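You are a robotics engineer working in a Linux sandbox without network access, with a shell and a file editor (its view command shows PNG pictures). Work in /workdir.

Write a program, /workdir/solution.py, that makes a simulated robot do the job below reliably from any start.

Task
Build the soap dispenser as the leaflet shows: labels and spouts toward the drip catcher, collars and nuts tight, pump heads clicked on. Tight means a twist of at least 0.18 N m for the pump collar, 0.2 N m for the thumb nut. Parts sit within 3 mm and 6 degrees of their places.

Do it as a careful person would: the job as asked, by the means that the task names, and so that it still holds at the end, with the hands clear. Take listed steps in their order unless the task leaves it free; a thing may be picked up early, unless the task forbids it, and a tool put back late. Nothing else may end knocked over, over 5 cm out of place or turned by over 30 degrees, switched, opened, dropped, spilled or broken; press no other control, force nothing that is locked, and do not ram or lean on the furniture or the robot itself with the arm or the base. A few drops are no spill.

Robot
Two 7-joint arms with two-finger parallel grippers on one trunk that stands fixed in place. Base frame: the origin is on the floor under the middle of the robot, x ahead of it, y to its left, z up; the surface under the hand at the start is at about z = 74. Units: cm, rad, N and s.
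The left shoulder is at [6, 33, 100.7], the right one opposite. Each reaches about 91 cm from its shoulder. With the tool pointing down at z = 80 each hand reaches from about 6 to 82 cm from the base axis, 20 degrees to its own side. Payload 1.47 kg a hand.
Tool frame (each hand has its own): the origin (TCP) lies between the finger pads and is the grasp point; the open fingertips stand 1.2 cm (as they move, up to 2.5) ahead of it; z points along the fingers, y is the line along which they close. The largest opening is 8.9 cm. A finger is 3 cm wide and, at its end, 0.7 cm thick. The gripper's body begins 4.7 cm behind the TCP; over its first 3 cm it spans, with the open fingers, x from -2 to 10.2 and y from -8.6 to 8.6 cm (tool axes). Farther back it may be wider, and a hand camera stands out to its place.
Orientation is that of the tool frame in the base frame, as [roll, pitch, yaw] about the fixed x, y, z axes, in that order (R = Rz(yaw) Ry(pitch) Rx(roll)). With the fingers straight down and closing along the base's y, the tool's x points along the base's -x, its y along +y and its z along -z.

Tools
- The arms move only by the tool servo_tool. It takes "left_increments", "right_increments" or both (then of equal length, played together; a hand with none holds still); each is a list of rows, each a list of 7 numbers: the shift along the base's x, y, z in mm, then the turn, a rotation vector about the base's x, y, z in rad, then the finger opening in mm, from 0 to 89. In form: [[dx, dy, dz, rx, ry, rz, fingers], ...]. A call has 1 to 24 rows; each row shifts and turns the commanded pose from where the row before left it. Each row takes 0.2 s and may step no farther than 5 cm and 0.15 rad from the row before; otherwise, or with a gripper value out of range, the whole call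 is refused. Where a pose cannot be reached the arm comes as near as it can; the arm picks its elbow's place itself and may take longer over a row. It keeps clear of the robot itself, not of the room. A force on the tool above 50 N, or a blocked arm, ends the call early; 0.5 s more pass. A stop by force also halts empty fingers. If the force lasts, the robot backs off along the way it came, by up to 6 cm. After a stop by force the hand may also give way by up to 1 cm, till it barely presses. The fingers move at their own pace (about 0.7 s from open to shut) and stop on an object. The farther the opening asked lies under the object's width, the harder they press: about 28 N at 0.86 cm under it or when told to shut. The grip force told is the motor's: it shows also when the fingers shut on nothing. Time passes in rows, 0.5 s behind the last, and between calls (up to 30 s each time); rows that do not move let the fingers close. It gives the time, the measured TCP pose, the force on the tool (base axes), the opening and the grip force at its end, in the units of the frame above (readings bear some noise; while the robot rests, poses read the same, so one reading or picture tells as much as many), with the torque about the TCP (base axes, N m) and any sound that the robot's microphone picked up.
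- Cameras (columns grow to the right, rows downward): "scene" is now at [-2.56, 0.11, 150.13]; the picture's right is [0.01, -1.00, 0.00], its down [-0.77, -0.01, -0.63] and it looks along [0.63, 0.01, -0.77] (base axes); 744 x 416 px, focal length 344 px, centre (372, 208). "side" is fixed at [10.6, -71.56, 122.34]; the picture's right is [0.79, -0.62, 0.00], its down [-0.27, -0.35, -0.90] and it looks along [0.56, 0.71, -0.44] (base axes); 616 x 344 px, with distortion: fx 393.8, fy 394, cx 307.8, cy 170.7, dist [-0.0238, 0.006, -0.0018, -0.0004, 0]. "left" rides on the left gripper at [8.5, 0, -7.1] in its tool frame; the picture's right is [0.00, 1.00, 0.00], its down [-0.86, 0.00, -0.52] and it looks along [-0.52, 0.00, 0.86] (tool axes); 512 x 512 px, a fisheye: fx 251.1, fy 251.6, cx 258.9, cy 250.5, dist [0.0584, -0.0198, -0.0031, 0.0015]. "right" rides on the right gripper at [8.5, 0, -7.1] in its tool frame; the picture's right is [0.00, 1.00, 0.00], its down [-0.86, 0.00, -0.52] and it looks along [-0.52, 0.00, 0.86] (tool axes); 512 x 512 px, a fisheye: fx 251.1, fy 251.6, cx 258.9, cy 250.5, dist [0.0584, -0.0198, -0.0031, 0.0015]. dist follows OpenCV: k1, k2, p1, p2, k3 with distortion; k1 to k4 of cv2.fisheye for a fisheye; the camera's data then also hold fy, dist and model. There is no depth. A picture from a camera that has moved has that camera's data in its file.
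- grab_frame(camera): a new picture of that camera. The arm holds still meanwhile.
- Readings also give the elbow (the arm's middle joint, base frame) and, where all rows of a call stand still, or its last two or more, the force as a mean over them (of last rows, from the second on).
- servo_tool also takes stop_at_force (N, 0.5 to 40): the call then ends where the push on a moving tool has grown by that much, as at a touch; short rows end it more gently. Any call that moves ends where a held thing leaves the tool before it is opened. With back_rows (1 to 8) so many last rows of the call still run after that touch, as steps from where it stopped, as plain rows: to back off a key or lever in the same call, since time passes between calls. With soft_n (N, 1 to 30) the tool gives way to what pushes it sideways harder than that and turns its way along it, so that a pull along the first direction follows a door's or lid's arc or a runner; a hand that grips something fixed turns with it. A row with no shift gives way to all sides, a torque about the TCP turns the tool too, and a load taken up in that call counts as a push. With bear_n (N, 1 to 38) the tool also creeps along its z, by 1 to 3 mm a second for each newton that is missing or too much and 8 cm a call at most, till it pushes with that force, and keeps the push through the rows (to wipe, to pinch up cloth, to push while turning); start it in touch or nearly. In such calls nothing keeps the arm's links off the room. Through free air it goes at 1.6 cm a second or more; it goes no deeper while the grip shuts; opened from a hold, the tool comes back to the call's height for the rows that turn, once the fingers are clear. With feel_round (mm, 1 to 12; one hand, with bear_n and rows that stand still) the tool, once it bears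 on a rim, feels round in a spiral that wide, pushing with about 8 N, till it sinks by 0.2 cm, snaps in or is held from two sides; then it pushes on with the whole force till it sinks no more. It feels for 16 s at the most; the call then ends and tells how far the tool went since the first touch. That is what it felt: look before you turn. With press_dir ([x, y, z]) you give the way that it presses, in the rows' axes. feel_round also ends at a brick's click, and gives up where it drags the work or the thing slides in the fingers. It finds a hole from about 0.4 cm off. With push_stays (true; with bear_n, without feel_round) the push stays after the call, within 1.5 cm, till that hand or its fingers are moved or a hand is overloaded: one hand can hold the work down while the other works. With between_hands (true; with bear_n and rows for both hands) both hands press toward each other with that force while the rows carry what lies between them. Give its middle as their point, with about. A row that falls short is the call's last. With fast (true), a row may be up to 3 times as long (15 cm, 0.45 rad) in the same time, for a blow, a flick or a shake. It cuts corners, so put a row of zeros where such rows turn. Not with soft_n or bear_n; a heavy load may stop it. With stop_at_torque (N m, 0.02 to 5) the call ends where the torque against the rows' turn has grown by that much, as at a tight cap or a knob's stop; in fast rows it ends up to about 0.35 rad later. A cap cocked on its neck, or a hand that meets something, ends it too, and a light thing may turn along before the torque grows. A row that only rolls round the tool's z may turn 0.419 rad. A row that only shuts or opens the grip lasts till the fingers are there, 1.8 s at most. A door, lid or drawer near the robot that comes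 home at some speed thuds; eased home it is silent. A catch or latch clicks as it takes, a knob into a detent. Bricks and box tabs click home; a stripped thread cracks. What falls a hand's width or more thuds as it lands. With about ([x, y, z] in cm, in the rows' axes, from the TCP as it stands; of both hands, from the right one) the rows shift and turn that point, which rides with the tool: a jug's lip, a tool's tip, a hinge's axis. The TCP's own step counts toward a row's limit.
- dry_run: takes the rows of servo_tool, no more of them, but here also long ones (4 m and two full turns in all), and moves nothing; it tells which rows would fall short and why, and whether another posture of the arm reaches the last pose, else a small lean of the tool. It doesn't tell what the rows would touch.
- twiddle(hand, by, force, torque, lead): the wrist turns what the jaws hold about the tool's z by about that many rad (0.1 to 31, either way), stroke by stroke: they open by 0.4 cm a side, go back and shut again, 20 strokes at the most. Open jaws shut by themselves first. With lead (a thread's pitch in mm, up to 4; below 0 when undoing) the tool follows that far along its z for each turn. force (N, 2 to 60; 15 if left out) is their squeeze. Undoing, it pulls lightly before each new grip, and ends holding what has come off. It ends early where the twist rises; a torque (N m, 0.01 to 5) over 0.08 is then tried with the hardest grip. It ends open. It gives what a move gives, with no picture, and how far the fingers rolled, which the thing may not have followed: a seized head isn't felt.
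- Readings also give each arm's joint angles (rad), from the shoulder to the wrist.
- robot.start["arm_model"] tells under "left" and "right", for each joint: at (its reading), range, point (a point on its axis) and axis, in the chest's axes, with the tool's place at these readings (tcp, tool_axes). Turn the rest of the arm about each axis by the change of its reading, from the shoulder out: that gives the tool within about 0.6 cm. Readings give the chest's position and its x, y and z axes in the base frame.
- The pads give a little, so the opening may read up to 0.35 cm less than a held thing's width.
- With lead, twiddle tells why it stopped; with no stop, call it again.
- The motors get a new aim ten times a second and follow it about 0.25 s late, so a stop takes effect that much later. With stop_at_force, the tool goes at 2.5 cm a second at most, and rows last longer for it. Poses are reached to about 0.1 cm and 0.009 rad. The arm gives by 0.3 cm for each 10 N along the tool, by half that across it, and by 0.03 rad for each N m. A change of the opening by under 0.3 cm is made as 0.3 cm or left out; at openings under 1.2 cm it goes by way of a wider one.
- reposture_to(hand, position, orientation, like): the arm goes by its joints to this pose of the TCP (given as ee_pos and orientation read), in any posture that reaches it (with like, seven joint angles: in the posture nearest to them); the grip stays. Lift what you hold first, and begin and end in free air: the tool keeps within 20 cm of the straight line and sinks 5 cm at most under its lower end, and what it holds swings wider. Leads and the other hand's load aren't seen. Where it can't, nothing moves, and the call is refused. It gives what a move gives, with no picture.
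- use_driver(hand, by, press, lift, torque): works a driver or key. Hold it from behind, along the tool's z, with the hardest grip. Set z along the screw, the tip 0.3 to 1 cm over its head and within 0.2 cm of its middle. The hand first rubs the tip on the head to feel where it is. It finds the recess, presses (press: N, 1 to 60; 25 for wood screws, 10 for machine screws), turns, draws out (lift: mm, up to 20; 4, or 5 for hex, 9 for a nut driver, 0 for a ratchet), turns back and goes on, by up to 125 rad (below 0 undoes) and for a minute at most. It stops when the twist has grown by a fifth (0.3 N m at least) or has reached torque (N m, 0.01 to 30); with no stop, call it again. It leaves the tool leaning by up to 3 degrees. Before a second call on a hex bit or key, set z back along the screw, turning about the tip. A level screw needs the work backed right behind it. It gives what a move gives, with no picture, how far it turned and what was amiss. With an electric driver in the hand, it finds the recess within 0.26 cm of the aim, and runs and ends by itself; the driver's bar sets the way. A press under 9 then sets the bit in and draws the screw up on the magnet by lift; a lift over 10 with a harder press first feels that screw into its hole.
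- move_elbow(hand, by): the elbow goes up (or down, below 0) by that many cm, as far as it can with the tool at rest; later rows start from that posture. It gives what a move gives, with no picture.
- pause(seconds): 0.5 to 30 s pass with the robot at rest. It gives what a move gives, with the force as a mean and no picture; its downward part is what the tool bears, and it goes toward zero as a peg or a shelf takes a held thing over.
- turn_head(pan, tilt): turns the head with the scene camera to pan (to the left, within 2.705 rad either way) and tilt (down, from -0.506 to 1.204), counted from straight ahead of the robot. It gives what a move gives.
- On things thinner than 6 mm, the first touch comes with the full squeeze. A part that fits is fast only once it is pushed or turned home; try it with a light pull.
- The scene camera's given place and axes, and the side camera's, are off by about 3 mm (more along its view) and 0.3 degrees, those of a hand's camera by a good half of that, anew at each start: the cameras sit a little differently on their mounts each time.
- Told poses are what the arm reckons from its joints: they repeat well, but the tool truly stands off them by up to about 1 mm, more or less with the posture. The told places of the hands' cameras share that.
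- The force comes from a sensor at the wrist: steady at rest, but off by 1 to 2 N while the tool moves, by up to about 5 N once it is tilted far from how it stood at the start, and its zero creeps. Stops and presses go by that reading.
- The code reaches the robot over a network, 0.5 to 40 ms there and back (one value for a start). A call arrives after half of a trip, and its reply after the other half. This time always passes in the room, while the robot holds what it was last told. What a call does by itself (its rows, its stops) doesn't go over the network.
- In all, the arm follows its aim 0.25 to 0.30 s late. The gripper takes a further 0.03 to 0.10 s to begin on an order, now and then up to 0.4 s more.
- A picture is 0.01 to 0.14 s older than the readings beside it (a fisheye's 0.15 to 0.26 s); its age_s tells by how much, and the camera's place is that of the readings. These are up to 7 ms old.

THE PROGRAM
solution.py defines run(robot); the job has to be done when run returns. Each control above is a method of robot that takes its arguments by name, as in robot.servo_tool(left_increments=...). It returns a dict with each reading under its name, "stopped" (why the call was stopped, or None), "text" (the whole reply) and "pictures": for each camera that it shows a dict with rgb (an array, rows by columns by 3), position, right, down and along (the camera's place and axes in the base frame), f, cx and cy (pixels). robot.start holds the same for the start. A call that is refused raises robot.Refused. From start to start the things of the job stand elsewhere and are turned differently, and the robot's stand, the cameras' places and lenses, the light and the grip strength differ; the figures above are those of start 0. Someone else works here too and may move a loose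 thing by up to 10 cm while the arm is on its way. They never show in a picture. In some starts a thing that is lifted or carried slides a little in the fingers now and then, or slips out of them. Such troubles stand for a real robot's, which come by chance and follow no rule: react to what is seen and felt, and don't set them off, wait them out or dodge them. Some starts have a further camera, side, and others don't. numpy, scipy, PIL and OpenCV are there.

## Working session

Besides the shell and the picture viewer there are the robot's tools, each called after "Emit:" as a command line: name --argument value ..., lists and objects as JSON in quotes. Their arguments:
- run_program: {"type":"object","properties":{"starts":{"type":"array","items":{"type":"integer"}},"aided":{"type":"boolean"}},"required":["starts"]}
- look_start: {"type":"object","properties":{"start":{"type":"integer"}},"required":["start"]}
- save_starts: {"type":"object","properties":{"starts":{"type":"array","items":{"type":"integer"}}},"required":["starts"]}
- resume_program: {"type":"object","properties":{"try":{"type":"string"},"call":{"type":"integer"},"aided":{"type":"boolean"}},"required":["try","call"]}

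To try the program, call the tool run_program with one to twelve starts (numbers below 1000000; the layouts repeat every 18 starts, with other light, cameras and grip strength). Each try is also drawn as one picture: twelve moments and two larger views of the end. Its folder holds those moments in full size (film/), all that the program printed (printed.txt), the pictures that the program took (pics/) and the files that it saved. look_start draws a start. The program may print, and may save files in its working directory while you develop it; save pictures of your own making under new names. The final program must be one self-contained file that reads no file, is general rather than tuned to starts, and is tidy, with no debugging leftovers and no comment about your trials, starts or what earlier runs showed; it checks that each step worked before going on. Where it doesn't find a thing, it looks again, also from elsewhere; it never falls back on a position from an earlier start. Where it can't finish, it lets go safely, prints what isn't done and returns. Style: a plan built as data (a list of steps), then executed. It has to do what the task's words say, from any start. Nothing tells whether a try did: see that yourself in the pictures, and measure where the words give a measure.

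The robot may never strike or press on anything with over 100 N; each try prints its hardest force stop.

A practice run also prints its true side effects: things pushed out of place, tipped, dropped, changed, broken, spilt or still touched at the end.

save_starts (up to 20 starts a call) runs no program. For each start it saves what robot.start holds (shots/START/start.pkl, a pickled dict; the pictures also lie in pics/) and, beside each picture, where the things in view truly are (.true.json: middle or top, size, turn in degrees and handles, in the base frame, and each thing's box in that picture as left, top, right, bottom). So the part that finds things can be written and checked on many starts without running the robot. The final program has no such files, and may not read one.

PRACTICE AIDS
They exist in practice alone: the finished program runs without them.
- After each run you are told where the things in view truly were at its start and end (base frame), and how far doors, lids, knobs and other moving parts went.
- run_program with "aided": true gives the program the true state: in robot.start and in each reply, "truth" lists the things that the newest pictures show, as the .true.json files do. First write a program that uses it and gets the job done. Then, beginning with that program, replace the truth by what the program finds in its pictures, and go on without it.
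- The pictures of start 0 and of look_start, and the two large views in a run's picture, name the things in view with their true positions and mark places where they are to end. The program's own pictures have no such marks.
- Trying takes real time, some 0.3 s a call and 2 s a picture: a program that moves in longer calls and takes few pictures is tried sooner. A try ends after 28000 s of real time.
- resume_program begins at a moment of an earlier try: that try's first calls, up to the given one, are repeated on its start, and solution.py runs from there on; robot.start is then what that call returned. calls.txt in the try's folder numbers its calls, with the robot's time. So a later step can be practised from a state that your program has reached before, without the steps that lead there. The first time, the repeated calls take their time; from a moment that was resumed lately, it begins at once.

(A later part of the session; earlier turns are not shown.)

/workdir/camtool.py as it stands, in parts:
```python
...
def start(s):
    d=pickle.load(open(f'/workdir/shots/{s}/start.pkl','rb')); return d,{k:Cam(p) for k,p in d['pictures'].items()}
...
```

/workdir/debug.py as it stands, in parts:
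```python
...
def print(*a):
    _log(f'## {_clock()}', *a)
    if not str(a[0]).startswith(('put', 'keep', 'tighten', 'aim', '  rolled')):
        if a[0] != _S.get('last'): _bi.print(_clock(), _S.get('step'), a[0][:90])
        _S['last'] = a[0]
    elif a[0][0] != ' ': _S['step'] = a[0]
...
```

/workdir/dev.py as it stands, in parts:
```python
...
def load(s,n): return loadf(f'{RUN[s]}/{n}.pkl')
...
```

Emit:
run_program --starts '[0,1,2,3,4,5,6,7,8,9,10,11]' --aided true

```text
start 0: the program ran to its end; ended at 262 s after 113 calls; force stops 0; side effects: none; picture: runs/017_start0/film.png
truly, at the start (base frame, cm): shampoo bottle middle [80.2, 10.4, 79.5], turned 24.0 degrees; pump tube middle [76.1, -29.1, 81.3], turned 56.0 degrees; conditioner bottle middle [71.3, 22.7, 79.5], turned 49.0 degrees; pump tube middle [73.0, -33.7, 81.3], turned 56.0 degrees; body wash bottle middle [47.8, -1.3, 79.5], turned 4.0 degrees; pump tube middle [69.9, -38.2, 81.3], turned 56.0 degrees; lock bar middle [59.1, 32.4, 74.4], turned -90.0 degrees; drip catcher middle [43.5, 22.2, 74.8], turned -63.0 degrees; pump collar middle [58.3, -21.5, 75.2], turned 92.0 degrees; pump head middle [49.3, -21.9, 75.4], turned -88.0 degrees; pump collar middle [58.6, -27.9, 75.2], turned 92.0 degrees; pump head middle [49.6, -28.3, 75.4], turned -88.0 degrees; pump collar middle [58.8, -34.3, 75.2], turned 92.0 degrees; pump head middle [49.8, -34.7, 75.4], turned -88.0 degrees; thumb nut middle [58.0, -40.0, 75.1], turned 92.0 degrees; thumb nut middle [50.0, -40.4, 75.1], turned 92.0 degrees
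truly, at the end (base frame, cm): shampoo bottle middle [80.2, 10.4, 79.5], turned 24.0 degrees; pump tube middle [76.1, -29.1, 81.3], turned 56.0 degrees; conditioner bottle middle [71.3, 22.7, 79.5], turned 49.0 degrees; pump tube middle [73.0, -33.7, 81.3], turned 56.0 degrees; body wash bottle middle [47.8, -1.3, 79.5], turned 4.0 degrees; pump tube middle [69.9, -38.2, 81.3], turned 56.0 degrees; lock bar middle [59.1, 32.4, 74.4], turned -90.0 degrees; drip catcher middle [63.9, 0.0, 76.0], turned -90.0 degrees; pump collar middle [58.3, -21.5, 75.2], turned 92.0 degrees; pump head middle [49.3, -21.9, 75.4], turned -88.0 degrees; pump collar middle [58.6, -27.9, 75.2], turned 92.0 degrees; pump head middle [49.6, -28.3, 75.4], turned -88.0 degrees; pump collar middle [58.8, -34.3, 75.2], turned 92.0 degrees; pump head middle [49.8, -34.7, 75.4], turned -88.0 degrees; thumb nut middle [58.0, -40.0, 75.1], turned 92.0 degrees; thumb nut middle [50.0, -40.4, 75.1], turned 92.0 degrees
167.2 put the shampoo bottle in place   again: the label of the shampoo isn't to be seen
255.6 put the shampoo bottle in place Stopped: the label of the shampoo isn't to be seen
262.3 put the shampoo bottle in place Not done: put the shampoo bottle in place; put the conditioner bottle in place; put the bo
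cpu 41

start 1: the program ran to its end; ended at 1302 s after 388 calls; force stops 0; side effects: none; picture: runs/017_start1/film.png
truly, at the start (base frame, cm): shampoo bottle middle [68.9, 18.2, 79.5], turned -87.0 degrees; pump tube middle [73.4, -34.0, 81.3], turned 82.0 degrees; conditioner bottle middle [47.1, 16.5, 79.5], turned 42.0 degrees; pump tube middle [72.6, -39.5, 81.3], turned 82.0 degrees; body wash bottle middle [63.9, 31.6, 79.5], turned -16.0 degrees; pump tube middle [71.9, -44.9, 81.3], turned 82.0 degrees; lock bar middle [77.2, -2.7, 74.4], turned -104.0 degrees; drip catcher middle [34.8, -3.7, 74.8], turned 124.0 degrees; pump collar middle [57.4, -37.8, 75.2], turned 64.0 degrees; pump head middle [49.3, -33.9, 75.4], turned -116.0 degrees; pump collar middle [54.6, -43.5, 75.2], turned 64.0 degrees; pump head middle [46.5, -39.6, 75.4], turned -116.0 degrees; pump collar middle [51.9, -49.3, 75.2], turned 64.0 degrees; pump head middle [43.7, -45.4, 75.4], turned -116.0 degrees; thumb nut middle [48.5, -54.0, 75.1], turned 64.0 degrees; thumb nut middle [41.3, -50.5, 75.1], turned 64.0 degrees
truly, at the end (base frame, cm): shampoo bottle middle [65.0, -3.0, 80.7], turned -90.0 degrees; pump tube middle [65.1, -3.1, 83.4], turned 108.0 degrees; conditioner bottle middle [65.0, -10.1, 80.7], turned -90.0 degrees; pump tube middle [65.0, -17.0, 83.4], turned 99.0 degrees; body wash bottle middle [65.0, -17.0, 80.7], turned -89.0 degrees; pump tube middle [65.0, -10.1, 83.4], turned 112.0 degrees; lock bar middle [65.0, -10.0, 85.0], turned -90.0 degrees; drip catcher middle [59.0, -10.1, 76.0], turned 90.0 degrees; pump collar middle [65.0, -17.0, 85.9], turned 106.0 degrees; pump head middle [63.0, -17.0, 90.0], turned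 -90.0 degrees; pump collar middle [65.0, -3.0, 85.9], turned 107.0 degrees; pump head middle [63.0, -10.1, 90.0], turned -91.0 degrees; pump collar middle [65.0, -10.1, 85.9], turned 82.0 degrees; pump head middle [63.1, -3.0, 90.1], turned -91.0 degrees; thumb nut middle [65.0, -22.5, 86.1], turned 31.0 degrees; thumb nut middle [65.0, 2.5, 86.1], turned 33.0 degrees
233.8 put the conditioner bottle in place   again: the conditioner doesn't go down to its seat
761.1 put the lock bar in place   again: the fingers met something on the way down
1302.0 aim the spout of the body wash head The dispenser is built.
cpu 53

start 2: the program ran to its end; ended at 346 s after 169 calls; force stops 0; side effects: none; picture: runs/017_start2/film.png
truly, at the start (base frame, cm): shampoo bottle middle [77.8, 27.5, 79.5], turned -18.0 degrees; pump tube middle [71.5, -21.3, 81.3], turned 76.0 degrees; conditioner bottle middle [75.0, 3.8, 79.5], turned 68.0 degrees; pump tube middle [70.2, -26.6, 81.3], turned 76.0 degrees; body wash bottle middle [41.7, 25.5, 79.5], turned -58.0 degrees; pump tube middle [68.9, -32.0, 81.3], turned 76.0 degrees; lock bar middle [58.2, 30.2, 74.4], turned -59.0 degrees; drip catcher middle [43.8, 3.5, 74.8], turned -79.0 degrees; pump collar middle [57.3, -23.4, 75.2], turned 79.0 degrees; pump head middle [48.5, -21.6, 75.4], turned -101.0 degrees; pump collar middle [56.1, -29.6, 75.2], turned 79.0 degrees; pump head middle [47.3, -27.9, 75.4], turned -101.0 degrees; pump collar middle [54.9, -35.9, 75.2], turned 79.0 degrees; pump head middle [46.0, -34.2, 75.4], turned -101.0 degrees; thumb nut middle [52.8, -41.3, 75.1], turned 79.0 degrees; thumb nut middle [45.0, -39.8, 75.1], turned 79.0 degrees
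truly, at the end (base frame, cm): shampoo bottle middle [65.0, 7.0, 80.7], turned -90.0 degrees; pump tube middle [71.5, -21.3, 81.3], turned 76.0 degrees; conditioner bottle middle [65.0, 0.0, 80.7], turned 90.0 degrees; pump tube middle [70.2, -26.6, 81.3], turned 76.0 degrees; body wash bottle middle [41.7, 25.5, 79.5], turned -58.0 degrees; pump tube middle [68.9, -32.0, 81.3], turned 76.0 degrees; lock bar middle [58.2, 30.2, 74.4], turned -59.0 degrees; drip catcher middle [58.9, 0.0, 76.0], turned -90.0 degrees; pump collar middle [57.3, -23.4, 75.2], turned 79.0 degrees; pump head middle [48.5, -21.6, 75.4], turned -101.0 degrees; pump collar middle [56.1, -29.6, 75.2], turned 79.0 degrees; pump head middle [47.3, -27.9, 75.4], turned -101.0 degrees; pump collar middle [54.9, -35.9, 75.2], turned 79.0 degrees; pump head middle [46.0, -34.2, 75.4], turned -101.0 degrees; thumb nut middle [52.8, -41.3, 75.1], turned 79.0 degrees; thumb nut middle [45.0, -39.8, 75.1], turned 79.0 degrees
193.0 put the conditioner bottle in place   again: it slipped out of the fingers
236.2 put the conditioner bottle in place   again: the conditioner doesn't go down to its seat
311.8 put the conditioner bottle in place   again: the label of the conditioner isn't to be seen
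339.2 put the conditioner bottle in place Stopped: the label of the conditioner isn't to be seen
345.6 put the conditioner bottle in place Not done: put the conditioner bottle in place; put the body wash bottle in place; put the 
cpu 41

start 3: the program ran to its end; ended at 1318 s after 392 calls; force stops 0; side effects: none; picture: runs/017_start3/film.png
truly, at the start (base frame, cm): shampoo bottle middle [81.7, 29.4, 79.5], turned 29.0 degrees; pump tube middle [68.6, -15.8, 81.3], turned 96.0 degrees; conditioner bottle middle [66.9, 26.4, 79.5], turned 152.0 degrees; pump tube middle [69.2, -21.2, 81.3], turned 96.0 degrees; body wash bottle middle [75.3, 1.7, 79.5], turned -134.0 degrees; pump tube middle [69.8, -26.7, 81.3], turned 96.0 degrees; lock bar middle [57.6, 38.2, 74.4], turned -87.0 degrees; drip catcher middle [36.4, 18.4, 74.8], turned 82.0 degrees; pump collar middle [58.3, -16.1, 75.2], turned 88.0 degrees; pump head middle [49.3, -15.8, 75.4], turned -92.0 degrees; pump collar middle [58.0, -22.5, 75.2], turned 88.0 degrees; pump head middle [49.0, -22.2, 75.4], turned -92.0 degrees; pump collar middle [57.8, -28.9, 75.2], turned 88.0 degrees; pump head middle [48.8, -28.6, 75.4], turned -92.0 degrees; thumb nut middle [56.6, -34.6, 75.1], turned 88.0 degrees; thumb nut middle [48.6, -34.3, 75.1], turned 88.0 degrees
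truly, at the end (base frame, cm): shampoo bottle middle [64.9, 12.0, 80.7], turned -89.0 degrees; pump tube middle [64.9, 11.9, 83.4], turned 122.0 degrees; conditioner bottle middle [65.0, 5.0, 80.7], turned -90.0 degrees; pump tube middle [65.0, 5.0, 83.4], turned 111.0 degrees; body wash bottle middle [65.0, -2.0, 80.7], turned -89.0 degrees; pump tube middle [65.0, -2.0, 83.4], turned 114.0 degrees; lock bar middle [65.0, 4.9, 85.0], turned -90.0 degrees; drip catcher middle [59.0, 5.1, 76.0], turned 90.0 degrees; pump collar middle [65.0, -2.0, 85.9], turned 41.0 degrees; pump head middle [63.0, -2.0, 90.0], turned -90.0 degrees; pump collar middle [64.9, 12.0, 85.9], turned 102.0 degrees; pump head middle [63.0, 11.9, 90.0], turned -89.0 degrees; pump collar middle [65.0, 5.0, 85.9], turned 93.0 degrees; pump head middle [63.1, 5.1, 90.0], turned -91.0 degrees; thumb nut middle [65.0, 17.5, 86.1], turned 13.0 degrees; thumb nut middle [65.0, -7.5, 86.1], turned 28.0 degrees
741.8 put the lock bar in place   again: it slipped out of the fingers
1317.6 aim the spout of the body wash head The dispenser is built.
cpu 55

start 4: the program ran to its end; ended at 545 s after 246 calls; force stops 0; side effects: none; picture: runs/017_start4/film.png
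truly, at the start (base frame, cm): shampoo bottle middle [89.5, 16.1, 79.5], turned 51.0 degrees; pump tube middle [74.4, -32.5, 81.3], turned 84.0 degrees; conditioner bottle middle [29.8, 17.1, 79.5], turned 78.0 degrees; pump tube middle [73.8, -37.9, 81.3], turned 84.0 degrees; body wash bottle middle [75.1, -15.7, 79.5], turned 21.0 degrees; pump tube middle [73.2, -43.4, 81.3], turned 84.0 degrees; lock bar middle [50.5, 40.8, 74.4], turned 59.0 degrees; drip catcher middle [36.9, 1.9, 74.8], turned 107.0 degrees; pump collar middle [61.0, -33.1, 75.2], turned 74.0 degrees; pump head middle [52.3, -30.7, 75.4], turned -106.0 degrees; pump collar middle [59.3, -39.3, 75.2], turned 74.0 degrees; pump head middle [50.6, -36.9, 75.4], turned -106.0 degrees; pump collar middle [57.5, -45.5, 75.2], turned 74.0 degrees; pump head middle [48.9, -43.1, 75.4], turned -106.0 degrees; thumb nut middle [55.1, -50.7, 75.1], turned 74.0 degrees; thumb nut middle [47.4, -48.5, 75.1], turned 74.0 degrees
truly, at the end (base frame, cm): shampoo bottle middle [65.0, 2.0, 80.7], turned -90.0 degrees; pump tube middle [64.9, -5.0, 83.4], turned 114.0 degrees; conditioner bottle middle [65.0, -5.0, 80.7], turned -90.0 degrees; pump tube middle [65.0, 2.1, 83.4], turned 113.0 degrees; body wash bottle middle [64.9, -12.0, 80.7], turned -90.0 degrees; pump tube middle [64.9, -12.0, 83.4], turned 98.0 degrees; lock bar middle [50.5, 40.8, 74.4], turned 59.0 degrees; drip catcher middle [59.0, -5.1, 76.0], turned 90.0 degrees; pump collar middle [61.0, -33.1, 75.2], turned 74.0 degrees; pump head middle [52.3, -30.7, 75.4], turned -106.0 degrees; pump collar middle [55.8, -35.8, 75.2], turned 74.0 degrees; pump head middle [50.6, -36.9, 75.4], turned -106.0 degrees; pump collar middle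 [57.6, -45.5, 75.2], turned 74.0 degrees; pump head middle [48.9, -43.1, 75.4], turned -106.0 degrees; thumb nut middle [55.1, -50.7, 75.1], turned 74.0 degrees; thumb nut middle [47.4, -48.5, 75.1], turned 74.0 degrees
408.9 put the shampoo collar in place   again: it has been moved
439.6 put the shampoo collar in place   again: the arm fell short
521.7 put the shampoo collar in place Stopped: the arm fell short
545.2 put the shampoo collar in place Not done: put the shampoo collar in place; tighten the shampoo collar; put the conditioner
cpu 48

start 5: the program ran to its end; ended at 194 s after 75 calls; force stops 0; side effects: none; picture: runs/017_start5/film.png
truly, at the start (base frame, cm): shampoo bottle middle [77.0, 22.2, 79.5], turned -131.0 degrees; pump tube middle [76.0, -8.5, 81.3], turned 78.0 degrees; conditioner bottle middle [85.2, 34.7, 79.5], turned 160.0 degrees; pump tube middle [74.8, -13.9, 81.3], turned 78.0 degrees; body wash bottle middle [35.7, 43.8, 79.5], turned -150.0 degrees; pump tube middle [73.7, -19.3, 81.3], turned 78.0 degrees; lock bar middle [62.7, 42.1, 74.4], turned -107.0 degrees; drip catcher middle [47.2, 28.6, 74.8], turned 106.0 degrees; pump collar middle [57.4, -14.1, 75.2], turned 93.0 degrees; pump head middle [48.4, -14.5, 75.4], turned -87.0 degrees; pump collar middle [57.7, -20.4, 75.2], turned 93.0 degrees; pump head middle [48.7, -20.9, 75.4], turned -87.0 degrees; pump collar middle [58.0, -26.8, 75.2], turned 93.0 degrees; pump head middle [49.1, -27.3, 75.4], turned -87.0 degrees; thumb nut middle [57.3, -32.6, 75.1], turned 93.0 degrees; thumb nut middle [49.4, -33.0, 75.1], turned 93.0 degrees
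truly, at the end (base frame, cm): shampoo bottle middle [77.0, 22.2, 79.5], turned -131.0 degrees; pump tube middle [76.0, -8.5, 81.3], turned 78.0 degrees; conditioner bottle middle [85.2, 34.7, 79.5], turned 160.0 degrees; pump tube middle [74.8, -13.9, 81.3], turned 78.0 degrees; body wash bottle middle [35.7, 43.8, 79.5], turned -150.0 degrees; pump tube middle [73.7, -19.3, 81.3], turned 78.0 degrees; lock bar middle [62.7, 42.1, 74.4], turned -107.0 degrees; drip catcher middle [58.9, 10.1, 76.0], turned 90.0 degrees; pump collar middle [57.4, -14.1, 75.2], turned 93.0 degrees; pump head middle [48.4, -14.5, 75.4], turned -87.0 degrees; pump collar middle [57.7, -20.4, 75.2], turned 93.0 degrees; pump head middle [48.7, -20.9, 75.4], turned -87.0 degrees; pump collar middle [58.0, -26.8, 75.2], turned 93.0 degrees; pump head middle [49.1, -27.3, 75.4], turned -87.0 degrees; thumb nut middle [57.3, -32.6, 75.1], turned 93.0 degrees; thumb nut middle [49.4, -33.0, 75.1], turned 93.0 degrees
133.4 put the drip catcher in place   again: it has been moved
188.8 put the shampoo bottle in place   again: the arm fell short
191.1 put the shampoo bottle in place Stopped: the arm fell short
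194.2 put the shampoo bottle in place Not done: put the shampoo bottle in place; put the conditioner bottle in place; put the bo
cpu 37

start 6: the program ran to its end; ended at 259 s after 107 calls; force stops 0; side effects: none; picture: runs/017_start6/film.png
truly, at the start (base frame, cm): shampoo bottle middle [90.5, 11.3, 79.5], turned 34.0 degrees; pump tube middle [75.2, -32.3, 81.3], turned 67.0 degrees; conditioner bottle middle [72.2, 19.8, 79.5], turned 126.0 degrees; pump tube middle [73.1, -37.3, 81.3], turned 67.0 degrees; body wash bottle middle [49.0, 23.9, 79.5], turned -44.0 degrees; pump tube middle [71.0, -42.4, 81.3], turned 67.0 degrees; lock bar middle [49.1, -5.1, 74.4], turned -87.0 degrees; drip catcher middle [36.4, 0.4, 74.8], turned -68.0 degrees; pump collar middle [50.3, -33.6, 75.2], turned 119.0 degrees; pump head middle [42.4, -38.0, 75.4], turned -61.0 degrees; pump collar middle [53.4, -39.2, 75.2], turned 119.0 degrees; pump head middle [45.6, -43.6, 75.4], turned -61.0 degrees; pump collar middle [56.5, -44.8, 75.2], turned 119.0 degrees; pump head middle [48.7, -49.2, 75.4], turned -61.0 degrees; thumb nut middle [58.4, -50.3, 75.1], turned 119.0 degrees; thumb nut middle [51.5, -54.2, 75.1], turned 119.0 degrees
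truly, at the end (base frame, cm): shampoo bottle middle [58.9, -2.9, 82.3], turned -89.0 degrees; pump tube middle [75.2, -32.3, 81.3], turned 67.0 degrees; conditioner bottle middle [72.2, 19.8, 79.5], turned 126.0 degrees; pump tube middle [73.1, -37.3, 81.3], turned 67.0 degrees; body wash bottle middle [49.0, 23.9, 79.5], turned -44.0 degrees; pump tube middle [71.0, -42.4, 81.3], turned 67.0 degrees; lock bar middle [49.1, -5.1, 74.4], turned -87.0 degrees; drip catcher middle [59.0, -10.1, 76.0], turned -90.0 degrees; pump collar middle [50.3, -33.6, 75.2], turned 119.0 degrees; pump head middle [42.4, -38.0, 75.4], turned -61.0 degrees; pump collar middle [53.4, -39.2, 75.2], turned 119.0 degrees; pump head middle [45.6, -43.6, 75.4], turned -61.0 degrees; pump collar middle [56.5, -44.8, 75.2], turned 119.0 degrees; pump head middle [48.7, -49.2, 75.4], turned -61.0 degrees; thumb nut middle [58.4, -50.3, 75.1], turned 119.0 degrees; thumb nut middle [51.5, -54.2, 75.1], turned 119.0 degrees
205.5 put the shampoo bottle in place   again: the arm fell short
247.4 put the shampoo bottle in place Stopped: the arm fell short
249.4 put the shampoo bottle in place   while clearing: the arm fell short
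258.8 put the shampoo bottle in place Not done: put the shampoo bottle in place; put the conditioner bottle in place; put the bo
cpu 41

start 7: the program ran to its end; ended at 162 s after 62 calls; force stops 0; side effects: none; picture: runs/017_start7/film.png
truly, at the start (base frame, cm): shampoo bottle middle [75.3, 30.8, 79.5], turned 83.0 degrees; pump tube middle [81.4, -18.0, 81.3], turned 86.0 degrees; conditioner bottle middle [72.2, 18.2, 79.5], turned -28.0 degrees; pump tube middle [81.0, -23.5, 81.3], turned 86.0 degrees; body wash bottle middle [47.1, 7.8, 79.5], turned -71.0 degrees; pump tube middle [80.7, -29.0, 81.3], turned 86.0 degrees; lock bar middle [64.0, 26.1, 74.4], turned -88.0 degrees; drip catcher middle [39.8, 24.1, 74.8], turned 8.0 degrees; pump collar middle [61.2, -29.7, 75.2], turned 94.0 degrees; pump head middle [52.2, -30.3, 75.4], turned -86.0 degrees; pump collar middle [61.6, -36.1, 75.2], turned 94.0 degrees; pump head middle [52.7, -36.7, 75.4], turned -86.0 degrees; pump collar middle [62.1, -42.5, 75.2], turned 94.0 degrees; pump head middle [53.1, -43.1, 75.4], turned -86.0 degrees; thumb nut middle [61.4, -48.2, 75.1], turned 94.0 degrees; thumb nut middle [53.5, -48.8, 75.1], turned 94.0 degrees
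truly, at the end (base frame, cm): shampoo bottle middle [75.3, 30.8, 79.5], turned 83.0 degrees; pump tube middle [81.4, -18.0, 81.3], turned 86.0 degrees; conditioner bottle middle [72.2, 18.2, 79.5], turned -28.0 degrees; pump tube middle [81.0, -23.5, 81.3], turned 86.0 degrees; body wash bottle middle [47.1, 7.8, 79.5], turned -71.0 degrees; pump tube middle [80.7, -29.0, 81.3], turned 86.0 degrees; lock bar middle [64.0, 26.1, 74.4], turned -88.0 degrees; drip catcher middle [64.1, -5.0, 76.0], turned -90.0 degrees; pump collar middle [61.2, -29.7, 75.2], turned 94.0 degrees; pump head middle [52.2, -30.3, 75.4], turned -86.0 degrees; pump collar middle [61.6, -36.1, 75.2], turned 94.0 degrees; pump head middle [52.7, -36.7, 75.4], turned -86.0 degrees; pump collar middle [62.1, -42.5, 75.2], turned 94.0 degrees; pump head middle [53.1, -43.1, 75.4], turned -86.0 degrees; thumb nut middle [61.4, -48.2, 75.1], turned 94.0 degrees; thumb nut middle [53.5, -48.8, 75.1], turned 94.0 degrees
156.8 put the shampoo bottle in place   again: the arm fell short
160.9 put the shampoo bottle in place Stopped: the arm fell short
161.7 put the shampoo bottle in place   while clearing: the arm fell short
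161.7 put the shampoo bottle in place Not done: put the shampoo bottle in place; put the conditioner bottle in place; put the bo
cpu 37

start 8: the program ran to its end; ended at 1096 s after 419 calls; force stops 0; side effects: none; picture: runs/017_start8/film.png
truly, at the start (base frame, cm): shampoo bottle middle [74.4, 40.3, 79.5], turned 143.0 degrees; pump tube middle [76.7, -12.0, 81.3], turned 78.0 degrees; conditioner bottle middle [75.4, 15.9, 79.5], turned 29.0 degrees; pump tube middle [75.5, -17.4, 81.3], turned 78.0 degrees; body wash bottle middle [76.7, 4.5, 79.5], turned 80.0 degrees; pump tube middle [74.4, -22.8, 81.3], turned 78.0 degrees; lock bar middle [60.0, 50.9, 74.4], turned -103.0 degrees; drip catcher middle [41.1, 9.8, 74.8], turned -97.0 degrees; pump collar middle [62.0, -11.8, 75.2], turned 87.0 degrees; pump head middle [53.0, -11.3, 75.4], turned -93.0 degrees; pump collar middle [61.6, -18.2, 75.2], turned 87.0 degrees; pump head middle [52.6, -17.7, 75.4], turned -93.0 degrees; pump collar middle [61.3, -24.6, 75.2], turned 87.0 degrees; pump head middle [52.3, -24.1, 75.4], turned -93.0 degrees; thumb nut middle [59.9, -30.2, 75.1], turned 87.0 degrees; thumb nut middle [51.9, -29.8, 75.1], turned 87.0 degrees
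truly, at the end (base frame, cm): shampoo bottle middle [65.0, 17.0, 80.7], turned -91.0 degrees; pump tube middle [65.0, 3.0, 83.4], turned 92.0 degrees; conditioner bottle middle [65.0, 10.0, 80.7], turned -89.0 degrees; pump tube middle [65.0, 10.1, 83.4], turned 94.0 degrees; body wash bottle middle [65.0, 3.0, 80.7], turned -90.0 degrees; pump tube middle [65.0, 17.1, 83.4], turned 107.0 degrees; lock bar middle [60.0, 51.1, 74.4], turned -103.0 degrees; drip catcher middle [59.0, 10.1, 76.0], turned -90.0 degrees; pump collar middle [65.0, 3.0, 85.9], turned 123.0 degrees; pump head middle [53.0, -11.3, 75.4], turned -93.0 degrees; pump collar middle [65.0, 17.0, 85.9], turned 76.0 degrees; pump head middle [52.6, -17.7, 75.4], turned -93.0 degrees; pump collar middle [65.0, 10.0, 85.9], turned 84.0 degrees; pump head middle [52.3, -24.1, 75.4], turned -93.0 degrees; thumb nut middle [59.9, -30.2, 75.1], turned 87.0 degrees; thumb nut middle [51.9, -29.8, 75.1], turned 87.0 degrees
191.2 put the shampoo bottle in place   again: the label of the shampoo isn't to be seen
874.7 put the lock bar in place   again: the lock bar doesn't go down to its seat
1070.1 put the lock bar in place Stopped: the lock bar doesn't go down to its seat
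1095.6 put the lock bar in place Not done: put the lock bar in place; put the right thumb nut in place; tighten the right t
cpu 61

start 9: the program ran to its end; ended at 1275 s after 363 calls; force stops 0; side effects: none; picture: runs/017_start9/film.png
truly, at the start (base frame, cm): shampoo bottle middle [74.2, 23.0, 79.5], turned -11.0 degrees; pump tube middle [74.3, -19.5, 81.3], turned 83.0 degrees; conditioner bottle middle [79.4, 37.1, 79.5], turned 43.0 degrees; pump tube middle [73.6, -25.0, 81.3], turned 83.0 degrees; body wash bottle middle [52.5, 40.6, 79.5], turned 2.0 degrees; pump tube middle [72.9, -30.5, 81.3], turned 83.0 degrees; lock bar middle [61.7, 35.8, 74.4], turned -92.0 degrees; drip catcher middle [43.9, 11.4, 74.8], turned -166.0 degrees; pump collar middle [62.6, -24.8, 75.2], turned 86.0 degrees; pump head middle [53.6, -24.1, 75.4], turned -94.0 degrees; pump collar middle [62.1, -31.2, 75.2], turned 86.0 degrees; pump head middle [53.1, -30.5, 75.4], turned -94.0 degrees; pump collar middle [61.6, -37.6, 75.2], turned 86.0 degrees; pump head middle [52.6, -36.9, 75.4], turned -94.0 degrees; thumb nut middle [60.2, -43.2, 75.1], turned 86.0 degrees; thumb nut middle [52.2, -42.6, 75.1], turned 86.0 degrees
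truly, at the end (base frame, cm): shampoo bottle middle [69.9, 7.1, 80.7], turned -89.0 degrees; pump tube middle [69.9, -6.9, 83.4], turned 99.0 degrees; conditioner bottle middle [70.0, 0.1, 80.7], turned -89.0 degrees; pump tube middle [70.0, 0.1, 83.4], turned 99.0 degrees; body wash bottle middle [70.0, -7.0, 80.7], turned -89.0 degrees; pump tube middle [70.0, 7.0, 83.4], turned 115.0 degrees; lock bar middle [69.9, 0.0, 85.0], turned -90.0 degrees; drip catcher middle [64.0, 0.2, 76.0], turned -90.0 degrees; pump collar middle [70.0, -7.0, 85.9], turned 43.0 degrees; pump head middle [68.0, 6.9, 90.1], turned -87.0 degrees; pump collar middle [69.9, 7.1, 85.9], turned 101.0 degrees; pump head middle [68.0, 0.1, 90.0], turned -91.0 degrees; pump collar middle [70.0, 0.1, 85.9], turned 93.0 degrees; pump head middle [68.0, -6.9, 90.1], turned -91.0 degrees; thumb nut middle [69.9, 12.5, 86.1], turned 16.0 degrees; thumb nut middle [70.0, -12.5, 86.1], turned 32.0 degrees
1274.9 aim the spout of the body wash head The dispenser is built.
cpu 51

start 10: the program ran to its end; ended at 1268 s after 365 calls; force stops 0; side effects: none; picture: runs/017_start10/film.png
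truly, at the start (base frame, cm): shampoo bottle middle [83.8, 47.2, 79.5], turned 139.0 degrees; pump tube middle [75.1, -19.0, 81.3], turned 76.0 degrees; conditioner bottle middle [38.5, 24.7, 79.5], turned 170.0 degrees; pump tube middle [73.8, -24.4, 81.3], turned 76.0 degrees; body wash bottle middle [78.8, 36.5, 79.5], turned -134.0 degrees; pump tube middle [72.5, -29.7, 81.3], turned 76.0 degrees; lock bar middle [64.5, 39.6, 74.4], turned -94.0 degrees; drip catcher middle [51.9, 38.6, 74.8], turned -89.0 degrees; pump collar middle [54.6, -17.2, 75.2], turned 107.0 degrees; pump head middle [46.0, -19.9, 75.4], turned -73.0 degrees; pump collar middle [56.5, -23.3, 75.2], turned 107.0 degrees; pump head middle [47.9, -26.0, 75.4], turned -73.0 degrees; pump collar middle [58.4, -29.4, 75.2], turned 107.0 degrees; pump head middle [49.8, -32.1, 75.4], turned -73.0 degrees; thumb nut middle [59.2, -35.2, 75.1], turned 107.0 degrees; thumb nut middle [51.5, -37.6, 75.1], turned 107.0 degrees
truly, at the end (base frame, cm): shampoo bottle middle [65.0, 12.0, 80.7], turned -90.0 degrees; pump tube middle [64.9, -2.0, 83.4], turned 92.0 degrees; conditioner bottle middle [65.0, 5.0, 80.7], turned -90.0 degrees; pump tube middle [65.0, 5.0, 83.4], turned 92.0 degrees; body wash bottle middle [65.0, -2.0, 80.7], turned -89.0 degrees; pump tube middle [65.0, 12.0, 83.4], turned 122.0 degrees; lock bar middle [65.1, 5.0, 85.0], turned -90.0 degrees; drip catcher middle [58.9, 5.0, 76.0], turned -90.0 degrees; pump collar middle [65.0, -2.0, 85.9], turned 103.0 degrees; pump head middle [62.9, -2.0, 90.0], turned -90.0 degrees; pump collar middle [65.0, 12.0, 85.9], turned 119.0 degrees; pump head middle [63.0, 12.0, 90.0], turned -90.0 degrees; pump collar middle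 [65.0, 5.0, 85.9], turned 127.0 degrees; pump head middle [63.0, 5.0, 90.0], turned -90.0 degrees; thumb nut middle [65.0, -7.5, 86.1], turned 42.0 degrees; thumb nut middle [65.0, 17.5, 86.1], turned 35.0 degrees
1267.8 aim the spout of the body wash head The dispenser is built.
cpu 54

start 11: the program ran to its end; ended at 449 s after 206 calls; force stops 0; side effects: none; picture: runs/017_start11/film.png
truly, at the start (base frame, cm): shampoo bottle middle [76.3, 24.3, 79.5], turned -144.0 degrees; pump tube middle [73.9, -17.2, 81.3], turned 105.0 degrees; conditioner bottle middle [83.8, 37.6, 79.5], turned 60.0 degrees; pump tube middle [75.3, -22.5, 81.3], turned 105.0 degrees; body wash bottle middle [48.4, 8.5, 79.5], turned 154.0 degrees; pump tube middle [76.7, -27.8, 81.3], turned 105.0 degrees; lock bar middle [64.6, 57.5, 74.4], turned 173.0 degrees; drip catcher middle [53.3, 40.6, 74.8], turned 40.0 degrees; pump collar middle [60.6, -16.4, 75.2], turned 99.0 degrees; pump head middle [51.7, -17.8, 75.4], turned -81.0 degrees; pump collar middle [61.6, -22.7, 75.2], turned 99.0 degrees; pump head middle [52.8, -24.1, 75.4], turned -81.0 degrees; pump collar middle [62.7, -29.0, 75.2], turned 99.0 degrees; pump head middle [53.8, -30.5, 75.4], turned -81.0 degrees; thumb nut middle [62.6, -34.8, 75.1], turned 99.0 degrees; thumb nut middle [54.7, -36.1, 75.1], turned 99.0 degrees
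truly, at the end (base frame, cm): shampoo bottle middle [65.0, 17.0, 80.7], turned -90.0 degrees; pump tube middle [73.9, -17.2, 81.3], turned 105.0 degrees; conditioner bottle middle [65.0, 10.1, 80.7], turned -90.0 degrees; pump tube middle [75.3, -22.5, 81.3], turned 105.0 degrees; body wash bottle middle [47.5, 8.4, 79.5], turned 160.0 degrees; pump tube middle [76.7, -27.8, 81.3], turned 105.0 degrees; lock bar middle [64.6, 57.5, 74.4], turned 173.0 degrees; drip catcher middle [59.0, 10.1, 76.0], turned -90.0 degrees; pump collar middle [60.6, -16.4, 75.2], turned 99.0 degrees; pump head middle [51.7, -17.8, 75.4], turned -81.0 degrees; pump collar middle [61.6, -22.7, 75.2], turned 99.0 degrees; pump head middle [52.8, -24.1, 75.4], turned -81.0 degrees; pump collar middle [62.7, -29.0, 75.2], turned 99.0 degrees; pump head middle [53.8, -30.5, 75.4], turned -81.0 degrees; thumb nut middle [62.6, -34.8, 75.1], turned 99.0 degrees; thumb nut middle [54.7, -36.1, 75.1], turned 99.0 degrees
166.6 put the drip catcher in place   again: the drip catcher doesn't go down to its seat
307.3 put the body wash bottle in place   again: things have moved
343.6 put the body wash bottle in place   again: the arm fell short
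422.6 put the body wash bottle in place Stopped: the arm fell short
449.2 put the body wash bottle in place Not done: put the body wash bottle in place; put the shampoo tube in place; put the condit
cpu 44
```

```bash
cd /workdir; for s in 4 5 6 7 11; do echo "== $s"; n=$(grep -n "out of reach" runs/017_start$s/log.txt | head -1 | cut -d: -f1); sed -n "$((n-9)),$((n+3))p" runs/017_start$s/log.txt | grep "^\[.*servo" | sed 's/ servo//; s/F [-0-9.,]* //' | cut -c1-230; done
```

```text
== 4
[188] 428.8 r n3  p 57.51,-45.57,77.31 a -0.2,5.1,-0 w 3.28 j -0.7,0.7,0.2 e 122
[190] 431.2 r n9  p 57.58,-45.59,84.26 a -0.2,5.1,-0 w 3.28 j -0.6,0.8,0.1 e 125
[191] 436.7 r n24  p 61.55,0.03,94.27 a 29.4,5.1,0 w 3.28 j -0.7,1.3,0.4 e 119
[192] 437.6 r n2  p 61.56,0.01,94.27 a 29.4,5,0 w 3.28 j -0.7,1.3,0.4 e 119
[194] 439.6 r n12  p 63.79,1.38,96.28 a 29.9,5,0 w 3.28 j -1.2,1.7,0.5 e 112 right hand out of reach, approached as far as the arm can: row 5 (row 5: joint 1 at its end (1 is at the shoulder); short by 0.4 cm and 0.0 rad)
[195] 440.7 r n2 stop=8 p 63.84,1.18,96.82 a 29.4,5.1,-0 w 3.28 j -1.3,1.7,0.5 e 112
[196] 446.1 r n24  p 53.58,-45.59,85.59 a -0.4,5.3,-0.1 w 3.28 j -1.4,1.6,0.6 e 105
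== 5
[34] 109.8 l n20  p 66.64,34.39,89.01 a 1.3,42.9,0 w 8.88 j -0.1,-0.2,0.1 e 127
[36] 113.0 l n13  p 79.7,50.83,89.48 a 13.6,32,-0 w 8.88 j -0,0.4,0 e 119
[38] 117.1 l n21  p 31.26,38.84,89.44 a 19.4,42,-0.1 w 8.88 j -2.1,-0.5,1.9 e 121 left hand out of reach, approached as far as the arm can: row 14 (row 14: the arm would meet the robot's body; short by 3.3 cm and 0.017 rad)
[40] 120.9 l n16  p 23.99,53.97,91.32 a 49.4,11.9,0.1 w 8.88 j -2.7,-0.8,2.5 e 129
== 6
[74] 193.4 l n17 stop=6 p 60.07,38.01,85.99 a 40.1,-0.2,0 w 4.36 j -0.7,1.1,1.1 e 122
[76] 195.1 l n3  p 60.04,38.02,86.05 a 40.1,0.1,-0.1 w 2.48 j -0.7,1.1,1.1 e 122
[78] 197.6 l n9  p 60.08,37.99,93 a 40.1,0.1,-0.1 w 2.48 j -0.6,1.2,1 e 124
[79] 203.3 l n24  p 54.12,3.85,98.98 a -85.1,0.3,0 w 2.48 j -0.7,1.5,-0.5 e 122
[80] 205.5 l n14  p 58.9,-2.87,95.63 a -109.9,-0.1,-0.2 w 2.48 j -1.2,1.7,-0.8 e 112 left hand out of reach, approached as far as the arm can: row 8 (row 8: joint 1 at its end (1 is at the shoulder); short by 1.3 cm and 0.0 rad)
[81] 206.6 l n2 stop=8 p 58.98,-2.72,96.22 a -109.9,0.4,0 w 2.48 j -1.1,1.7,-0.9 e 113
[82] 207.5 l n24  p 58.98,-2.72,96.24 a -109.9,0.4,0 w 2.48 j -1.1,1.7,-0.9 e 113 left hand out of reach, approached as far as the arm can: row 1 (row 1: joint 1 at its end (1 is at the shoulder); short by 1.0 cm and 0.0 rad)
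== 7
[54] 151.4 l n13  p 70.46,46.8,89.66 a 12,29,0.2 w 8.88 j 2.3,-0.9,-2.7 e 115
[56] 154.5 l n12  p 69.43,14.86,89.65 a -15.9,28.8,-0.2 w 8.88 j 2.1,-1,-2.6 e 114
[58] 156.8 l n21  p 70.57,17.96,93.35 a 1.4,26.6,-0.2 w 4.4 j 2.1,-1.3,-2.6 e 109 left hand out of reach, approached as far as the arm can: row 7 (row 7: the arm is stretched; short by 0.9 cm and 0.087 rad)
[59] 157.8 l n19  p 70.54,18.17,93.26 a 2.4,26.4,-0.3 w 4.4 j 2,-1.3,-2.6 e 109 left hand out of reach, approached as far as the arm can: row 1 (row 1: the arm is stretched; short by 0.4 cm and 0.035 rad)
== 11
[135] 306.5 l n24  p 48.55,8.39,93 a -105.7,-0.1,0 w 4.4 j -0.1,1,-1.3 e 129
[136] 307.3 l n1  p 48.54,8.4,93 a -105.7,-0.1,0 w 4.4 j -0.1,1,-1.3 e 129
[138] 312.1 l n21  p 41.65,11.42,97.5 a -31.4,19.1,-0.3 w 4.4 j 0.4,0.7,-0.3 e 129
[139] 313.7 l n3  p 41.66,11.42,97.49 a -31.4,19.1,-0.3 w 8.88 j 0.4,0.7,-0.3 e 129
[141] 317.8 l n13  p 31.78,17.83,94.3 a -30.3,43,-0.3 w 8.88 j -1.6,1.5,0.8 e 90 left hand out of reach, approached as far as the arm can: row 8 (row 8: joint 2, 4 at its end (1 is at the shoulder); short by 1.0 cm and 0.0 rad)
[143] 321.0 l n13  p 49.42,24.9,90.39 a -10.6,20.2,0.1 w 8.88 j -1.5,1.4,0.9 e 107
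```

```bash
cd /workdir; python - <<'E'
import pickle,numpy as np
np.set_printoptions(precision=2,suppress=True)
s=pickle.load(open('shots/0/start.pkl','rb'))
m=s['arm_model']
for h in ('left','right'):
    print(h, type(m[h]), list(m[h].keys()) if isinstance(m[h],dict) else '')
    print(m[h])
E
head -c 1500 runs/017_start4/calls.txt; grep -n "joint 1 at" runs/017_start4/calls.txt | head -2 | cut -c1-600
```

```text
left <class 'dict'> ['at', 'range', 'point', 'axis', 'slides', 'tcp', 'tool_axes']
{'at': [0.69464, -0.23335, -0.02915, 2.00311, -0.00663, 1.37113, -2.47331], 'range': [[-3.05433, 3.05433], [-2.02458, 2.05949], [-3.05433, 3.05433], [-0.05236, 3.15905], [-3.05433, 3.05433], [-1.65806, 3.10669], [-3.05433, 3.05433]], 'point': [[6.0, 33.0, 0.0], [6.0, 33.0, 0.0], [0.79, 37.34, 28.51], [4.82, 34.19, 29.72], [32.42, 12.49, 30.54], [32.42, 12.49, 30.54], [38.39, 7.78, 20.85]], 'axis': [[0.0, 0.0, -1.0], [0.6401, 0.7683, 0.0], [0.1777, -0.148, -0.9729], [0.618, 0.7861, -0.0067], [-0.7698, 0.6069, 0.1977], [0.6191, 0.7853, -0.0003], [-0.0004, 0.0006, 1.0]], 'slides': [False, False, False, False, False, False, False], 'tcp': [38.39, 7.77, 5.87], 'tool_axes': [[-1.0, -0.0008, -0.0004], [-0.0008, 1.0, -0.0006], [0.0004, -0.0006, -1.0]]}
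right <class 'dict'> ['at', 'range', 'point', 'axis', 'slides', 'tcp', 'tool_axes']
{'at': [1.31842, -0.68574, -0.75503, 2.16752, -0.4489, 1.51756, -2.42548], 'range': [[-3.05433, 3.05433], [-2.02458, 2.05949], [-3.05433, 3.05433], [-0.05236, 3.15905], [-3.05433, 3.05433], [-1.65806, 3.10669], [-3.05433, 3.05433]], 'point': [[6.0, -33.0, 0.0], [6.0, -33.0, 0.0], [1.37, -50.97, 22.68], [5.59, -49.0, 25.1], [33.91, -28.88, 30.23], [33.91, -28.88, 30.23], [39.64, -23.9, 20.53]], 'axis': [[0.0, 0.0, 1.0], [-0.9683, 0.2497, 0.0], [-0.1581, -0.6132, 0.774], [-0.5727, 0.6955, 0.434], [0.7542, 0.6545, -0.0536], [-0.6554, 0.7553, 0.0007], [-0.0007, 0.0003, -1.0]], 'slides': [False, False, False, False, False, False, False], 'tcp': [39.63, -23.89, 5.55], 'tool_axes': [[-1.0, 0.0013, 0.0007], [0.0013, 1.0, 0.0003], [-0.0007, 0.0003, -1.0]]}
1 5.4 s servo_tool
2 8.0 s servo_tool
3 13.4 s servo_tool
4 16.2 s servo_tool
5 17.2 s turn_head
6 17.2 s grab_frame
7 17.3 s grab_frame
8 17.4 s grab_frame
9 20.8 s servo_tool
10 20.8 s grab_frame
11 24.5 s servo_tool
12 24.5 s grab_frame
13 28.1 s servo_tool
14 31.3 s servo_tool
15 31.4 s grab_frame
16 35.0 s servo_tool
17 35.0 s grab_frame
18 43.7 s servo_tool
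19 43.8 s grab_frame
20 48.6 s servo_tool
21 48.6 s grab_frame
22 54.1 s servo_tool
23 55.5 s servo_tool
24 55.5 s grab_frame
25 61.0 s servo_tool
26 61.9 s servo_tool
27 67.1 s servo_tool
28 67.2 s grab_frame
29 72.0 s servo_tool
30 72.0 s grab_frame
31 77.5 s servo_tool
32 78.3 s servo_tool
33 78.3 s grab_frame
34 110.5 s servo_tool
35 111.3 s servo_tool
36 115.7 s servo_tool
37 115.7 s grab_frame
38 119.0 s servo_tool
39 119.1 s grab_frame
40 122.8 s servo_tool
41 122.8 s grab_frame
42 127.5 s servo_tool
43 132.9 s servo_tool
44 132.9 s grab_frame
45 134.5 s servo_tool
46 138.7 s servo_tool
47 138.7 s grab_frame
48 140.4 s servo_tool
49 140.4 s grab_frame
50 142.8 s servo_tool
51 146.4 s servo_tool
52 146.5 s grab_frame
53 149.0 s servo_tool
54 153.1 s servo_tool
55 154.7 s servo_tool
56 157.2 s servo_tool
57 157.3 s grab_frame
58 162.8 s servo_tool
59 164.8 s servo_tool
60 166.4 s servo_tool
61 166.4 s grab_frame
62 169.7 s servo_tool
63 169.8 s grab_frame
64 173.6 s servo_tool
65 173.7 s grab_frame
66 177.4 s servo_tool
67 177.4 s grab_frame
68 179.1 s servo_tool
69 183.0 s servo_tool
70 183.1 s grab_frame
71 18
```

```bash
cd /workdir; grep "^\[.*servo" runs/017_start4/log.txt | awk '$3=="r"' | sed 's/ servo//; s/F [-0-9.,]* //; s/ w [0-9.]*//; s/stopped.*//' | cut -c1-100 | awk '{k=$0; sub(/.* j /,"",k); if (k!=p) print; p=k}' | tail -50
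```

```text
[164] 377.4 r n9  p 73.12,-43.55,94.38 a -0.1,15,0.1 j -0.7,1,0.2 e 120
[165] 382.8 r n24  p 61.94,-12.7,100.53 a 14.5,15,0.2 j 0.4,1,-0.2 e 127
[168] 386.3 r n8  p 64.82,-12.03,100.53 a 14.5,15.1,0.2 j 0.5,1,-0.2 e 125
[169] 391.7 r n24 stop=5 p 64.81,-12.06,89.94 a 14.5,15,0.2 j 0.6,0.8,-0.3 e 123
[170] 393.6 r n9 stop=5 p 64.84,-12.03,89.59 a 14.5,15.1,0.2 j 0.6,0.8,-0.3 e 123 
[171] 395.2 r n3  p 64.84,-12.02,89.59 a 14.5,15.1,0.2 j 0.6,0.8,-0.3 e 123
[172] 397.7 r n10  p 64.79,-12.08,96.55 a 14.5,15.1,0.2 j 0.5,0.9,-0.2 e 125
[174] 403.1 r n17  p 59.02,-39.5,84.32 a -14.6,4.9,0.1 j 0.6,0.8,-0.3 e 124
[176] 404.9 r n5  p 59.18,-39.42,83.27 a -15.2,4.9,0.1 j 0.7,0.8,-0.3 e 124
[177] 408.9 r n17 stop=6 p 59.19,-39.35,77.3 a -15.2,4.9,0.1 j 0.8,0.7,-0.4 e 121
[179] 411.5 r n10  p 59.16,-39.36,84.32 a -15.2,4.9,0.1 j 0.7,0.8,-0.3 e 124
[180] 414.9 r n14  p 51.95,-38.71,97.31 a -7,21.4,-0.2 j 0.6,0.7,-0.4 e 128
[183] 421.1 r n14  p 57.3,-45.59,84.24 a 0.2,4.8,0 j -0.6,0.8,0.1 e 125
[185] 422.9 r n5  p 57.56,-45.55,83.31 a 0.2,4.8,0 j -0.6,0.8,0.2 e 124
[186] 427.1 r n18 stop=6 p 57.53,-45.54,77.3 a 0.2,4.8,0 j -0.7,0.7,0.2 e 122
[190] 431.2 r n9  p 57.58,-45.59,84.26 a -0.2,5.1,-0 j -0.6,0.8,0.1 e 125
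[191] 436.7 r n24  p 61.55,0.03,94.27 a 29.4,5.1,0 j -0.7,1.3,0.4 e 119
[194] 439.6 r n12  p 63.79,1.38,96.28 a 29.9,5,0 j -1.2,1.7,0.5 e 112 right hand out of reach, appro
[195] 440.7 r n2 stop=8 p 63.84,1.18,96.82 a 29.4,5.1,-0 j -1.3,1.7,0.5 e 112
[196] 446.1 r n24  p 53.58,-45.59,85.59 a -0.4,5.3,-0.1 j -1.4,1.6,0.6 e 105
[197] 447.5 r n4  p 53.61,-45.58,84.37 a -0.4,5.3,0 j -1.5,1.6,0.6 e 105
[200] 455.2 r n24 stop=5 p 57.55,-45.55,77.3 a -0.4,5.3,0 j -1.6,1.5,0.6 e 102 
[201] 456.6 r n3  p 57.55,-45.55,77.3 a -0.4,5.3,0 j -1.6,1.5,0.6 e 102
[202] 459.1 r n10  p 57.59,-45.62,84.31 a -0.4,5.3,0 j -1.5,1.6,0.6 e 105
[204] 462.4 r n8  p 57.6,-45.61,84.31 a 0.3,4.8,0 j -1.5,1.6,0.5 e 105
[206] 464.1 r n5  p 57.56,-45.6,83.26 a 0.3,4.8,0 j -1.5,1.5,0.5 e 105
[207] 468.1 r n17 stop=6 p 57.56,-45.56,77.27 a -0.2,5.2,0 j -1.6,1.5,0.6 e 102
[211] 472.2 r n9  p 57.51,-45.61,84.23 a -0.1,5.2,0 j -1.5,1.5,0.6 e 105
[212] 477.7 r n24  p 61.53,0.04,94.27 a 29.9,5.3,-0.2 j -1.3,1.6,0.6 e 111
[215] 480.4 r n12  p 63.82,1.28,96.26 a 29.8,5.2,-0.2 j -1.3,1.7,0.5 e 111 right hand out of reach, 
[216] 481.6 r n2 stop=8 p 63.91,1.21,96.82 a 29.9,5.3,-0.2 j -1.3,1.7,0.5 e 112
[217] 487.1 r n24  p 53.61,-45.56,84.28 a -0.2,5.1,-0.2 j -1.4,1.6,0.6 e 105
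[220] 490.8 r n9  p 57.6,-45.52,84.3 a -0.2,5.1,-0.2 j -1.5,1.6,0.6 e 105
[221] 496.0 r n24 stop=5 p 57.59,-45.56,77.28 a -0.3,5.1,0.2 j -1.6,1.5,0.6 e 102 
[222] 497.3 r n3  p 57.59,-45.56,77.28 a -0.3,5.1,0.2 j -1.6,1.5,0.6 e 102
[223] 499.9 r n10  p 57.6,-45.56,84.26 a -0.3,5.1,0.2 j -1.5,1.5,0.6 e 105
[225] 503.4 r n8  p 57.6,-45.55,84.26 a 0.2,5.1,0.3 j -1.4,1.5,0.5 e 105
[227] 505.2 r n5  p 57.52,-45.61,83.22 a 0.3,5.1,-0.2 j -1.5,1.5,0.5 e 105
[228] 509.2 r n17 stop=6 p 57.55,-45.6,77.29 a 0.3,5.1,-0.2 j -1.6,1.5,0.6 e 102
[232] 513.3 r n9  p 57.55,-45.61,84.23 a 0.3,5.1,-0.3 j -1.5,1.5,0.5 e 105
[233] 518.8 r n24  p 61.42,0.03,94.28 a 29.9,5.4,-0.4 j -1.3,1.6,0.6 e 111
[236] 521.7 r n12  p 63.85,1.31,96.32 a 29.9,5,-0.2 j -1.3,1.7,0.5 e 112 right hand out of reach, ap
[237] 522.8 r n2 stop=8 p 63.85,1.2,96.8 a 30,5,-0.1 j -1.3,1.7,0.5 e 112
[238] 528.2 r n24  p 53.45,-45.58,85.51 a 0.4,5.3,-0.6 j -1.4,1.6,0.6 e 105
[239] 529.6 r n4  p 53.42,-45.55,84.28 a 0.4,5.2,-0.5 j -1.5,1.6,0.6 e 105
[241] 532.1 r n9  p 57.56,-45.55,84.28 a 0.4,5.2,-0 j -1.5,1.6,0.5 e 105
[242] 537.2 r n24 stop=5 p 57.56,-45.56,77.28 a 0.4,5.2,-0.1 j -1.6,1.5,0.6 e 102 
[243] 538.6 r n3  p 57.56,-45.61,77.28 a 0.4,5.2,-0 j -1.6,1.5,0.6 e 102
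[244] 541.2 r n10  p 57.52,-45.55,84.31 a 0.4,5.2,-0.1 j -1.5,1.6,0.5 e 105
[246] 545.2 r n16  p 41.97,-46.05,106.01 a 0.1,15.1,-0.4 j -1.1,1.8,0.6 e 108
```

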